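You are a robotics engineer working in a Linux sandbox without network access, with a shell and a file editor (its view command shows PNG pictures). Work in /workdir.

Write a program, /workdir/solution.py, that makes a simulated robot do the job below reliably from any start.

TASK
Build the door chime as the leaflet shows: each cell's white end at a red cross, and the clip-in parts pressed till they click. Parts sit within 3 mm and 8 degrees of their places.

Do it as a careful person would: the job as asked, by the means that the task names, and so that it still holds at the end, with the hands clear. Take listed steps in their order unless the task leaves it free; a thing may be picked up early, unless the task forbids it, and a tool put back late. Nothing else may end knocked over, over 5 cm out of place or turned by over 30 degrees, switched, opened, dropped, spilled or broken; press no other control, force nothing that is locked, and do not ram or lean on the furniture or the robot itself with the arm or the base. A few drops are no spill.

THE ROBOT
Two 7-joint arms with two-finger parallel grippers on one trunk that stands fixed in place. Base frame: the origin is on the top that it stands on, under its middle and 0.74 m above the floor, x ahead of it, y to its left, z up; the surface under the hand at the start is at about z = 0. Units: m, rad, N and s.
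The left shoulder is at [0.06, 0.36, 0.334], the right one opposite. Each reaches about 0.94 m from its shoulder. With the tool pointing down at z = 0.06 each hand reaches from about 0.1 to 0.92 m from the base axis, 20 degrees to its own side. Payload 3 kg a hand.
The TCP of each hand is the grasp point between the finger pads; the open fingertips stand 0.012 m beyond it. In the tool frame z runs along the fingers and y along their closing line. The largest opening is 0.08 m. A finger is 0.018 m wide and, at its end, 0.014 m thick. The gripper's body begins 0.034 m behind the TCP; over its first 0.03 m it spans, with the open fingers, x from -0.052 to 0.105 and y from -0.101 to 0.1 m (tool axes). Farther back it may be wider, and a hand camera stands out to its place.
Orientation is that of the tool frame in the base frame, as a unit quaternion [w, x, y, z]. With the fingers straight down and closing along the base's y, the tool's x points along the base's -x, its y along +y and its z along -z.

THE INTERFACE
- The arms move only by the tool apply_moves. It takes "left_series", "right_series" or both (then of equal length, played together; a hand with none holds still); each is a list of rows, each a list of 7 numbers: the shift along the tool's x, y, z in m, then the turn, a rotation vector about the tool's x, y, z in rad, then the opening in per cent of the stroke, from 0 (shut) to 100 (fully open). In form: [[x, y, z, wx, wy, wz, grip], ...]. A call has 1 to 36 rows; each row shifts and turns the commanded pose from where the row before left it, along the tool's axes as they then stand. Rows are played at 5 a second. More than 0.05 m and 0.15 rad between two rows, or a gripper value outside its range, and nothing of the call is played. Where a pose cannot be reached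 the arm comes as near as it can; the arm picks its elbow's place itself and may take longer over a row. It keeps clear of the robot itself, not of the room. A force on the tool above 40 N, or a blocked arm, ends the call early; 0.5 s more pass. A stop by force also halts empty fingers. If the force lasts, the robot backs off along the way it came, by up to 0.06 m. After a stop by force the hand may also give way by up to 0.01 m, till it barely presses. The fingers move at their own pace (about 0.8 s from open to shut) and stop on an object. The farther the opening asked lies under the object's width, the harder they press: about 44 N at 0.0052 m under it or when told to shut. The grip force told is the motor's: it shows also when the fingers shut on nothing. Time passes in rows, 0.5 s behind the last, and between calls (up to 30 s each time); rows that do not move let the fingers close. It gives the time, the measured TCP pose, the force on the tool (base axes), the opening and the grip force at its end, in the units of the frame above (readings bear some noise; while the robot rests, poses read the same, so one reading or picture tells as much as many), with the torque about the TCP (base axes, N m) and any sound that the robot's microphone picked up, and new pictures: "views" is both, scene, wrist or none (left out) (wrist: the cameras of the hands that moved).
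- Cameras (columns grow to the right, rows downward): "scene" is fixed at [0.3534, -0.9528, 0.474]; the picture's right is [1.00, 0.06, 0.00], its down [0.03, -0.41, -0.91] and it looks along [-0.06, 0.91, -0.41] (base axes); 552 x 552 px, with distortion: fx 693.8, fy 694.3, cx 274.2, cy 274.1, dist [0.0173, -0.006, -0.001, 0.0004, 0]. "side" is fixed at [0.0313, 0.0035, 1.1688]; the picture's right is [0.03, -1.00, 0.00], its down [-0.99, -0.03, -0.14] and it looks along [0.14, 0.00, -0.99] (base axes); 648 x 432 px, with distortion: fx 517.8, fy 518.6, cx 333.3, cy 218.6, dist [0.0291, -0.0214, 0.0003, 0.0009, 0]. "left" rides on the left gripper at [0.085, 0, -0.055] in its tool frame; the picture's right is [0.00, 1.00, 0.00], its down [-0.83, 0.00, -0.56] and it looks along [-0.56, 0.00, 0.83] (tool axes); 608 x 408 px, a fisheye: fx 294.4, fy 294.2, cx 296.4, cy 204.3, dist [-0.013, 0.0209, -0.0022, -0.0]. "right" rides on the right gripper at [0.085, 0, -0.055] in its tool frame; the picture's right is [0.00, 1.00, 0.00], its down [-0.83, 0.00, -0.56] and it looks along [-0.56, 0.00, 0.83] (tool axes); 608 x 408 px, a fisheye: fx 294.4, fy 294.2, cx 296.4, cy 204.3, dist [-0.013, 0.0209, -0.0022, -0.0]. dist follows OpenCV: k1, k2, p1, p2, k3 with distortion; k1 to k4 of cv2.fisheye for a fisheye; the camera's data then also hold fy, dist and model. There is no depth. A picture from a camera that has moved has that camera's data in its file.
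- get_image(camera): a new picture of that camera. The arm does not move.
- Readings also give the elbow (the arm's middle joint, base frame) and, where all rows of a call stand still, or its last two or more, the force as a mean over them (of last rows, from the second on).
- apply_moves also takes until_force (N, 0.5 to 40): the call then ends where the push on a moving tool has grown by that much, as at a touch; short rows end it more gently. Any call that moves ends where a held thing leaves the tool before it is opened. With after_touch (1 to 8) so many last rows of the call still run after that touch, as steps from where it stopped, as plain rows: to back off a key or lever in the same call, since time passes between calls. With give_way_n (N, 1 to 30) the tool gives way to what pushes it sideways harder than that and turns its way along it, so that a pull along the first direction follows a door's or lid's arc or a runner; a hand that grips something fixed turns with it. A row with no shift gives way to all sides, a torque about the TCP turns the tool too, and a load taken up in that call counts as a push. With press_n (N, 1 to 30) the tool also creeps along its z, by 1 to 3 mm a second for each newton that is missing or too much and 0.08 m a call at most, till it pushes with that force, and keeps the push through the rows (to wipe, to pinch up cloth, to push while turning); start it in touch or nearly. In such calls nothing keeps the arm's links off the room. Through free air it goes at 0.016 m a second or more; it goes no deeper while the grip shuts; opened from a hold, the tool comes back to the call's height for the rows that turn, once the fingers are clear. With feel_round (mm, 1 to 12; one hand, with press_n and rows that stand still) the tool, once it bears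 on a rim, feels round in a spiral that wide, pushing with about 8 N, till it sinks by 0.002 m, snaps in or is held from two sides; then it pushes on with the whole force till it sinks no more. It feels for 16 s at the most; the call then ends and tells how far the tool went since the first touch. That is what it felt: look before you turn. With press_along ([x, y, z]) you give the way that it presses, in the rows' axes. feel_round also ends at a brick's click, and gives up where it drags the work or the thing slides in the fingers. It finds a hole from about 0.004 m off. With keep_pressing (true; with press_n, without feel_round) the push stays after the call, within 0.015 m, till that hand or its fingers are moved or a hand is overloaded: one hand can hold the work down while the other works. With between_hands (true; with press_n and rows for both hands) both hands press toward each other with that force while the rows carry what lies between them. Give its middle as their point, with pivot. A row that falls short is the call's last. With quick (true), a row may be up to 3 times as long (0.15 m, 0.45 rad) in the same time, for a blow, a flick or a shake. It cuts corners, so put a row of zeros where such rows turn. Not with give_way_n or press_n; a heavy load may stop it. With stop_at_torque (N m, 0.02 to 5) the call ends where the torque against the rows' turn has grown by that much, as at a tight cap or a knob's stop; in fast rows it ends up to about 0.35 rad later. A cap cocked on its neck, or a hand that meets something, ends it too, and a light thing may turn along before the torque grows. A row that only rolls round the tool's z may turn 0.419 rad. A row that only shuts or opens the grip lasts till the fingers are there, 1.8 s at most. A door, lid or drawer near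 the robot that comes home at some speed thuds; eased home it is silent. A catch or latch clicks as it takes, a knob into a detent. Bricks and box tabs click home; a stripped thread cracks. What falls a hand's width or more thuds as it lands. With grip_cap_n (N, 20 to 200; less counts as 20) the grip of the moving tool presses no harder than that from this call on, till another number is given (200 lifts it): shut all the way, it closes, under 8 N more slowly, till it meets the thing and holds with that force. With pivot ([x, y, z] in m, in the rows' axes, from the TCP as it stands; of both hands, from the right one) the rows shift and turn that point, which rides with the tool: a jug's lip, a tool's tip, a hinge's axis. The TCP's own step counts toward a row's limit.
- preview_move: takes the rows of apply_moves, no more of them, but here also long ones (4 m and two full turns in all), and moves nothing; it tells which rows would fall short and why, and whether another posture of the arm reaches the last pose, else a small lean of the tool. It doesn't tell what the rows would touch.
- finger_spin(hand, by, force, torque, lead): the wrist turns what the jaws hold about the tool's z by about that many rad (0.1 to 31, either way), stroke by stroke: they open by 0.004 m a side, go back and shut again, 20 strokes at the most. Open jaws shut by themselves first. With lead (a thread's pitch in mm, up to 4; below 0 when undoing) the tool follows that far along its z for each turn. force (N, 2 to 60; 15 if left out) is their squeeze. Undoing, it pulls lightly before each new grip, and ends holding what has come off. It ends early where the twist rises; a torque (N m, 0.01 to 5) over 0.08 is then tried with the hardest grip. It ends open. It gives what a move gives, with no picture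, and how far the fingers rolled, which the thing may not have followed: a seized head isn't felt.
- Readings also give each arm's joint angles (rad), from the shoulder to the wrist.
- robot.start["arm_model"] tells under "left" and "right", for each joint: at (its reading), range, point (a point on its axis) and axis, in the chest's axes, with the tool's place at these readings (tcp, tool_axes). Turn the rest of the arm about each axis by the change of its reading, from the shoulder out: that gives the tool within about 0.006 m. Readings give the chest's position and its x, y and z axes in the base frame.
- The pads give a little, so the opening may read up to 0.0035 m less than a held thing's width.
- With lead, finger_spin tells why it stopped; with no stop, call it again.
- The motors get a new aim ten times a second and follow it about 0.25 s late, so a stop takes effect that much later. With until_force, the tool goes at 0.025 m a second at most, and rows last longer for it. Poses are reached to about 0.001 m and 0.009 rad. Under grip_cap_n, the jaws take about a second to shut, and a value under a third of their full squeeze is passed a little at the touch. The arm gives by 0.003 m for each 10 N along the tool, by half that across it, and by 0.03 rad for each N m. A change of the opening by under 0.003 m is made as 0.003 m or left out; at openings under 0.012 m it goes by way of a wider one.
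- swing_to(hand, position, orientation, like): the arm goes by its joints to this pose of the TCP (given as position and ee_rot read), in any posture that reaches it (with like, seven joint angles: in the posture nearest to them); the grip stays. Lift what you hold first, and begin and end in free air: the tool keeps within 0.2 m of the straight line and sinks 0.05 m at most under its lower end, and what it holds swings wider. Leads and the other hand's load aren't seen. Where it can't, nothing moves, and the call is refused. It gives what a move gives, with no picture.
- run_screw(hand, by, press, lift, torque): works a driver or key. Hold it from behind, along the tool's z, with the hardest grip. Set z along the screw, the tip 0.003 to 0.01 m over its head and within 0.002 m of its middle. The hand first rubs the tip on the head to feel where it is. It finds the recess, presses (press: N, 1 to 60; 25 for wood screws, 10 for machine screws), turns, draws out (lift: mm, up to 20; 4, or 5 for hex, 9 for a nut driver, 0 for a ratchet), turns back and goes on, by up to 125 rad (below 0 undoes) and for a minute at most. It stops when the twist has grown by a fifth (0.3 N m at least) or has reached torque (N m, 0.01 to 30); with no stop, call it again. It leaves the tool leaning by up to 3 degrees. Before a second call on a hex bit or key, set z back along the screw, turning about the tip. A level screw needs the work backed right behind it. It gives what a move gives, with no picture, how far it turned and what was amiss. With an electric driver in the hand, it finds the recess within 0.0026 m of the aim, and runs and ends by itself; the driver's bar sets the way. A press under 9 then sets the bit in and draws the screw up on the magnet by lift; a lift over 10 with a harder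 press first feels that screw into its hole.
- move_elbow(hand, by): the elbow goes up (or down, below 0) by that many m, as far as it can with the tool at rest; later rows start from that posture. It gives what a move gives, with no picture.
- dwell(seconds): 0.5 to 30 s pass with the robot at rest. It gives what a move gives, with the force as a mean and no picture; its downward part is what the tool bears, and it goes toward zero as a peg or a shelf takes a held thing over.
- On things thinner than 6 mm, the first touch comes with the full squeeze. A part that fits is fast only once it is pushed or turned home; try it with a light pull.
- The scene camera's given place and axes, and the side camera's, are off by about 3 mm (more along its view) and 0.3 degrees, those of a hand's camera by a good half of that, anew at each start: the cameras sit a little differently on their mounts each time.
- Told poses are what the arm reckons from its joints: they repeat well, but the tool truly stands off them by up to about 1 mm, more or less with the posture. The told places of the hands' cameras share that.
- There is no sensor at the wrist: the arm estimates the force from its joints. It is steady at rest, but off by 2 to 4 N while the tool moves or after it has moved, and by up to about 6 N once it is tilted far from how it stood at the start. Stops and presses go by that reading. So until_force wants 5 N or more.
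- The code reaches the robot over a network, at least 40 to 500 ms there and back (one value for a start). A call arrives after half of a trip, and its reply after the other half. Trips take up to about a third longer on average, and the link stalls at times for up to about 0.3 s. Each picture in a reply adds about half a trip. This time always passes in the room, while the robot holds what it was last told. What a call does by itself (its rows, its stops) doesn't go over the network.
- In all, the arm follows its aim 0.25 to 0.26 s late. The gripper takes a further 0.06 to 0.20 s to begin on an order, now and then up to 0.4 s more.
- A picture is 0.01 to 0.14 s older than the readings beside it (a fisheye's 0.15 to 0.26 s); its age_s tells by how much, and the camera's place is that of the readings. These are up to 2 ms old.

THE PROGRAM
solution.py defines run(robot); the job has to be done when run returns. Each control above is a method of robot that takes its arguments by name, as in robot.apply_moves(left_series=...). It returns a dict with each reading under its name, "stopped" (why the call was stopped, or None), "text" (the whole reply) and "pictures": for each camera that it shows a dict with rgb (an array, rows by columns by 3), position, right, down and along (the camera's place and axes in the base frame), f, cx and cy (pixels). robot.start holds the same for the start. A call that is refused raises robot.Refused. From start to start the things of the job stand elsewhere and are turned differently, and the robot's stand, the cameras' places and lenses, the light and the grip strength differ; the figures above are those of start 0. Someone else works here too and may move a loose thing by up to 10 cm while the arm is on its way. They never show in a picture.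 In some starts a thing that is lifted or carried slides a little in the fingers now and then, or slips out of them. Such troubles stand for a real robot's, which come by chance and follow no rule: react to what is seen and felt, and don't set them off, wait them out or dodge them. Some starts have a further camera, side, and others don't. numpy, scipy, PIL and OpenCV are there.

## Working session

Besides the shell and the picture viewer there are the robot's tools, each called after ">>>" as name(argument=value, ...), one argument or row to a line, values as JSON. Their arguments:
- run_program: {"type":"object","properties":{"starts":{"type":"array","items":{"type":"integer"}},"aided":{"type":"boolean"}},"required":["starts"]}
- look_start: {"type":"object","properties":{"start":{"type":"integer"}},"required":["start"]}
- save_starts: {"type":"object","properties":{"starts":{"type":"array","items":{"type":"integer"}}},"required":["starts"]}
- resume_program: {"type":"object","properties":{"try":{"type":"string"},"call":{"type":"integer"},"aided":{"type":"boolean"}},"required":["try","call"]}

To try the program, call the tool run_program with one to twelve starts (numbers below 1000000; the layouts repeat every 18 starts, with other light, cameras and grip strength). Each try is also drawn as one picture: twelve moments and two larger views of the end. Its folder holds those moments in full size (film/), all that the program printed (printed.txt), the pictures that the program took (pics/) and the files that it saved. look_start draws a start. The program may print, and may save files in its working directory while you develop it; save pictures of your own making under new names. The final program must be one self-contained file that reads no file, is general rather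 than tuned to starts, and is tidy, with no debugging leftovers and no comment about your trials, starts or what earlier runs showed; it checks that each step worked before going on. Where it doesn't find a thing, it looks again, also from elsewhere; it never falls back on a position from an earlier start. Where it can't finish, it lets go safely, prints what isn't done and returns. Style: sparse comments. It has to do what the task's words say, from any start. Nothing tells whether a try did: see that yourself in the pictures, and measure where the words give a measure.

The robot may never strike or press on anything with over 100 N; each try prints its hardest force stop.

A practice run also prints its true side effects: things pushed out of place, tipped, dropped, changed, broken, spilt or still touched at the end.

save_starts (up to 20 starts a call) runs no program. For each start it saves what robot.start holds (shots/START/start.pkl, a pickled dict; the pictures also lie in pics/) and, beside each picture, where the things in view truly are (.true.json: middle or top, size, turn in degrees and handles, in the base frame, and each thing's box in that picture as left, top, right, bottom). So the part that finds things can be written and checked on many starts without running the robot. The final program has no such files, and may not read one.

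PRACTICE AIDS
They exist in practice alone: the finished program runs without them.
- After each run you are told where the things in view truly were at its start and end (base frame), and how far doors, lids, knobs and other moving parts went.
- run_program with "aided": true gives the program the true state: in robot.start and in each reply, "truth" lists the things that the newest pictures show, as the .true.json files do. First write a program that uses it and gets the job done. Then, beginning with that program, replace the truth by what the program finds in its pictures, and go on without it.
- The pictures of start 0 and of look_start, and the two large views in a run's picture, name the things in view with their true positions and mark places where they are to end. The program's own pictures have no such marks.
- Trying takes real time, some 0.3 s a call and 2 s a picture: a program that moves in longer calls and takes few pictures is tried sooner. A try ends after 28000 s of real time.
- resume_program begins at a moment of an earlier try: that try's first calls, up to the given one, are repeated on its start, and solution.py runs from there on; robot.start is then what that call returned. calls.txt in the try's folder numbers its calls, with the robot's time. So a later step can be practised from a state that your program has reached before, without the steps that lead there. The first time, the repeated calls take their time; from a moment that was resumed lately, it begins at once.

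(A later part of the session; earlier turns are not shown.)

```bash
cd /workdir; cat > t2.py <<'E'
from dev import *
import json
from truth import things
# leaflet geometry from pictures of run 003
V=[View(pic(f),.08,CAMERA) for f in sorted(glob.glob('runs/003_start3/p0*leaf.pkl'))[:1]]
fs=['shots/3/pics/000_right.png','shots/3/pics/000_left.png','shots/7/pics/000_right.png','shots/7/pics/000_left.png','shots/12/pics/000_right.png','shots/12/pics/000_left.png']
save('v/a.png',grid([cv2.imread(f)[...,::-1] for f in fs],2))
for s in range(18):
    t=things(s); P=[x for x in t if 'plate' in x['name']][0]; L=[x for x in t if 'leaflet' in x['name']][0]
    print(s,P['centre'][:2],P['yaw'],L['centre'][:2],L['yaw'],L['size'],[ (x['name'],x['centre']) for x in t if x['name'] not in('chime back plate','door chime leaflet','bar mount','striker coil','chime cell','cell strap','terminal block') and 'bar' not in x['name'] and 'reson' not in x['name']])
E
python t2.py
```

```text
Traceback (most recent call last):
  File "/workdir/t2.py", line 9, in <module>
    t=things(s); P=[x for x in t if 'plate' in x['name']][0]; L=[x for x in t if 'leaflet' in x['name']][0]
                   ~~~~~~~~~~~~~~~~~~~~~~~~~~~~~~~~~~~~~~^^^
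IndexError: list index out of range
```

View /workdir/v/a.png

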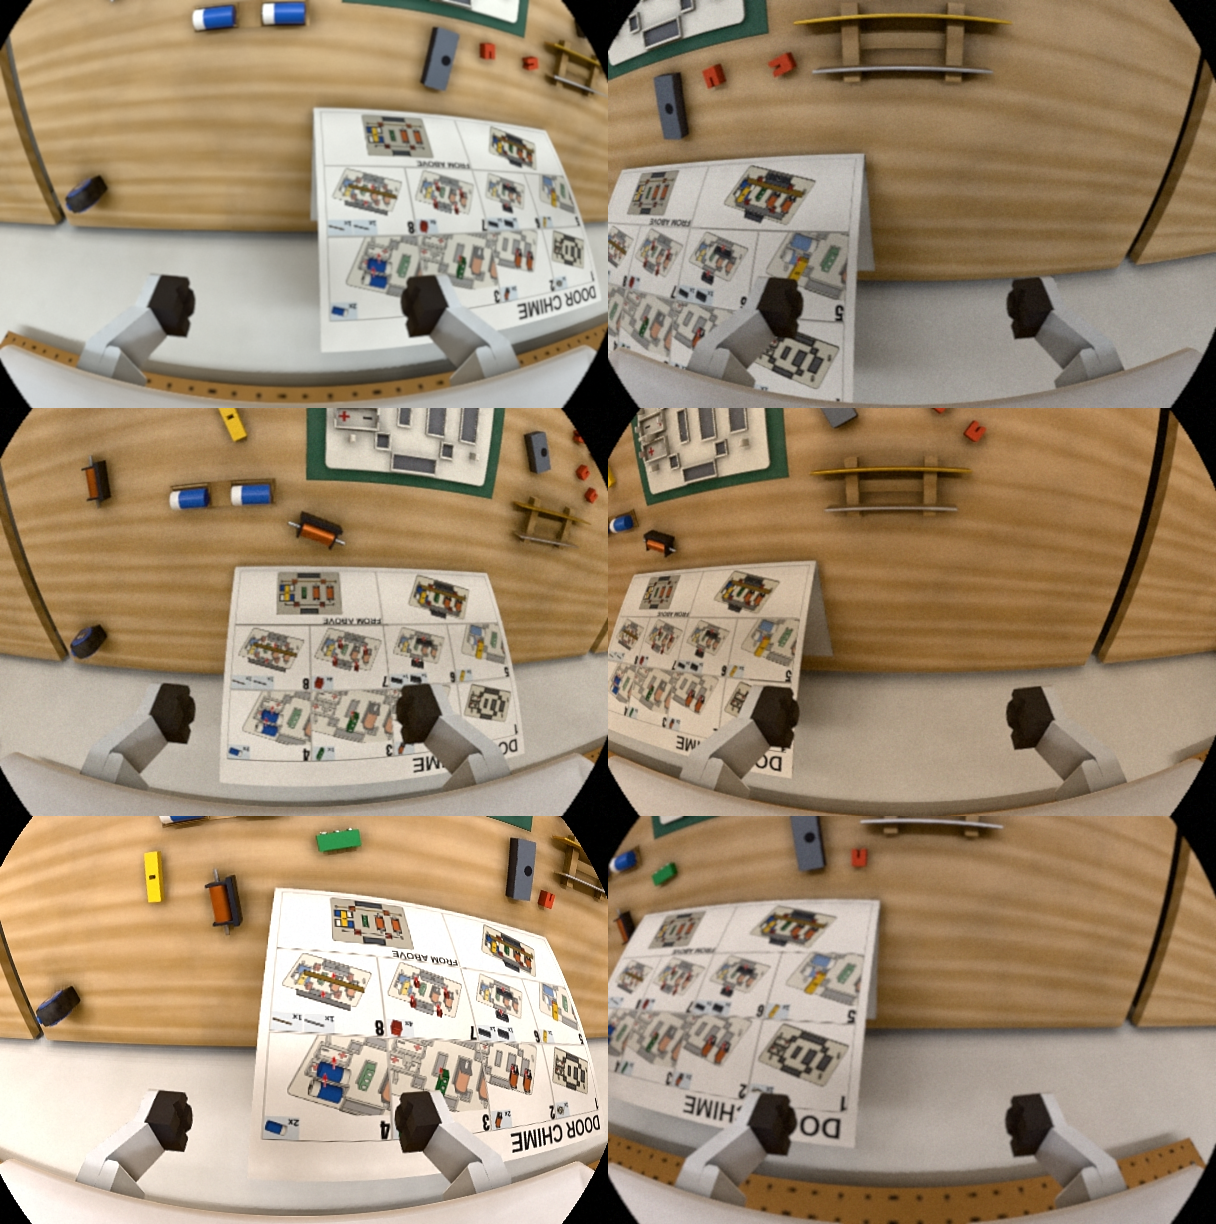

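```bash
cd /workdir; cat > t2.py <<'E'
from dev import *
from truth import things
def sv(s,h): 
    d=pickle.load(open(f'shots/{s}/start.pkl','rb')); return View(d['pictures'][h],.08,CAMERA)
def tri(obs):
    A=np.zeros((3,3));b=np.zeros(3)
    for v,p in obs:
        r=v.rays(np.array([p],float))[0]; M=np.eye(3)-np.outer(r,r); A+=M;b+=M@v.pose[:3,3]
    return np.linalg.solve(A,b)
def onz(v,p,z=0): 
    r=v.rays(np.array([p],float))[0]; return (v.pose[:3,3]+r*(z-v.pose[2,3])/r[2])
np.set_printoptions(precision=3)
for s,pts,ptl in ((3,[(313,108),(321,351),(60,222),(200,229),(88,200),(12,60)],[(256,154),(266,270),(520,262),(585,100),(300,280)]),(7,[(235,160),(220,373),(65,250),(86,238)],[(209,154),(224,248),(485,256),(184,369)]),(12,[(274,71),(247,363),(40,212),(55,195)],[(271,84),(269,202),(520,208),(249,331)])):
    r,l=sv(s,'right'),sv(s,'left'); t=things(s)
    print(s,[(x['name'],x['centre'],x['yaw']) for x in t if 'leaflet' in x['name'] or 'back plate' in x['name']])
    print('R',[onz(r,p) for p in pts],'top',onz(r,pts[1],.265)); print('L',[onz(l,p) for p in ptl],'top',onz(l,ptl[-1],.265))
for s in range(18):
    t=things(s)
    print(s,[(x['name'][:12],x['centre'][:2],x['yaw']) for x in t if 'leaflet' in x['name'] or 'back plate' in x['name']],len(t),len(things(s+18)))
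E
python t2.py
```

```text
3 [('chime back plate', [0.345, 0.02, 0.022], -90.0), ('door chime leaflet', [0.696, 0.052, 0.133], -90.0)]
R [array([ 0.6  , -0.158,  0.   ]), array([ 1.263, -0.111,  0.   ]), array([ 0.808, -0.706,  0.   ]), array([ 0.814, -0.355,  0.   ]), array([ 0.75 , -0.587,  0.   ]), array([ 0.452, -0.684,  0.   ])] top [ 0.747 -0.158  0.265]
L [array([0.602, 0.262, 0.   ]), array([0.792, 0.262, 0.   ]), array([0.806, 0.74 , 0.   ]), array([0.486, 0.73 , 0.   ]), array([0.815, 0.314, 0.   ])] top [0.51  0.308 0.265]
7 [('chime back plate', [0.345, -0.08, 0.022], -90.0), ('door chime leaflet', [0.679, -0.119, 0.133], -90.0)]
R [array([ 0.586, -0.331,  0.   ]), array([ 1.375, -0.501,  0.   ]), array([ 0.803, -0.803,  0.   ]), array([ 0.758, -0.704,  0.   ])] top [ 0.724 -0.326  0.265]
L [array([0.583, 0.09 , 0.   ]), array([0.773, 0.088, 0.   ]), array([0.813, 0.642, 0.   ]), array([ 1.379, -0.173,  0.   ])] top [0.725 0.093 0.265]
12 [('chime back plate', [0.345, -0.08, 0.022], -90.0), ('door chime leaflet', [0.687, -0.077, 0.133], -94.0)]
R [array([ 0.575, -0.283,  0.   ]), array([ 1.302, -0.395,  0.   ]), array([ 0.786, -0.781,  0.   ]), array([ 0.746, -0.707,  0.   ])] top [ 0.724 -0.292  0.265]
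L [array([0.602, 0.137, 0.   ]), array([0.794, 0.126, 0.   ]), array([0.807, 0.634, 0.   ]), array([1.193, 0.049, 0.   ])] top [0.752 0.13  0.265]
0 [('door chime l', [0.591, 0.02], -92.0)] 15 15
1 [('chime back p', [0.345, 0.22], -90.0), ('door chime l', [0.679, 0.173], -89.0)] 16 16
2 [('door chime l', [0.646, -0.132], -87.0)] 15 16
3 [('chime back p', [0.345, 0.02], -90.0), ('door chime l', [0.696, 0.052], -90.0)] 16 16
4 [('chime back p', [0.345, 0.02], -90.0), ('door chime l', [0.68, -0.039], -88.0)] 16 16
5 [('chime back p', [0.345, 0.22], -90.0), ('door chime l', [0.684, 0.138], -93.0)] 16 16
6 [('door chime l', [0.624, 0.009], -89.0)] 15 16
7 [('chime back p', [0.345, -0.08], -90.0), ('door chime l', [0.679, -0.119], -90.0)] 16 16
8 [('chime back p', [0.295, -0.13], -90.0), ('door chime l', [0.631, -0.141], -95.0)] 16 16
9 [('chime back p', [0.345, -0.03], -90.0), ('door chime l', [0.669, -0.059], -81.0)] 16 15
10 [('chime back p', [0.245, -0.03], -90.0), ('door chime l', [0.583, -0.107], -85.0)] 16 16
11 [('chime back p', [0.345, -0.13], -90.0), ('door chime l', [0.684, -0.089], -91.0)] 16 16
12 [('chime back p', [0.345, -0.08], -90.0), ('door chime l', [0.687, -0.077], -94.0)] 16 16
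13 [('chime back p', [0.345, -0.08], -90.0), ('door chime l', [0.664, -0.105], -91.0)] 16 16
14 [('chime back p', [0.345, 0.02], -90.0), ('door chime l', [0.698, 0.05], -93.0)] 16 16
15 [('chime back p', [0.345, 0.02], -90.0), ('door chime l', [0.686, -0.023], -92.0)] 16 16
16 [('door chime l', [0.643, -0.062], -90.0)] 15 16
17 [('chime back p', [0.345, -0.03], -90.0), ('door chime l', [0.701, -0.008], -91.0)] 16 16
```

```bash
cd /workdir; cat > t2.py <<'E'
from dev import *
from truth import things
from collections import defaultdict
D=defaultdict(list); crops=defaultdict(list); W=[]
for s in range(36):
    d=pickle.load(open(f'shots/{s}/start.pkl','rb')); T={(t['name'],tuple(t['centre'])):t for t in things(s%18)+things(s%18+18)}
    for h in('left','right'):
        v=View(d['pictures'][h],.08,CAMERA)
        L=[t for t in T.values() if 'leaflet' in t['name']][0]
        g=np.array([(x,y,0) for x in np.arange(.1,L['centre'][0]-.11,.01) for y in np.arange(-.5,.6,.01)]); p=v.project(g); p=p[v.covers(p)]
        if len(p)<50: continue
        wood=np.median(v.sample(p),0); W.append(wood)
        for t in T.values():
            c=np.array(t['centre']); p=v.project(c)
            if v.covers(p,22) and 'leaflet' not in t['name'] and 'plate' not in t['name']:
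                im=draw(v,[],3,p,(44,44),1.0).astype(float)/wood*[170,130,80]
                crops[t['name']].append(im)
W=np.array(W); print(W.min(0),np.median(W,0),W.max(0))
rows=[]
for n,l in crops.items():
    print(n,len(l)); l=l[::max(1,len(l)//14)][:14]; rows+=l+[l[0]*0]*(14-len(l))
save('v/a.png',grid(rows,14))
E
python t2.py
```

```text
[112.6   89.24  54.93] [152.54 119.94  77.06] [206.09 161.34 111.91]
bar mount 95
long resonator 22
long tone bar 16
short resonator 11
short tone bar 26
cell strap 19
chime cell 41
striker coil 34
terminal block 19
tape measure 2
```

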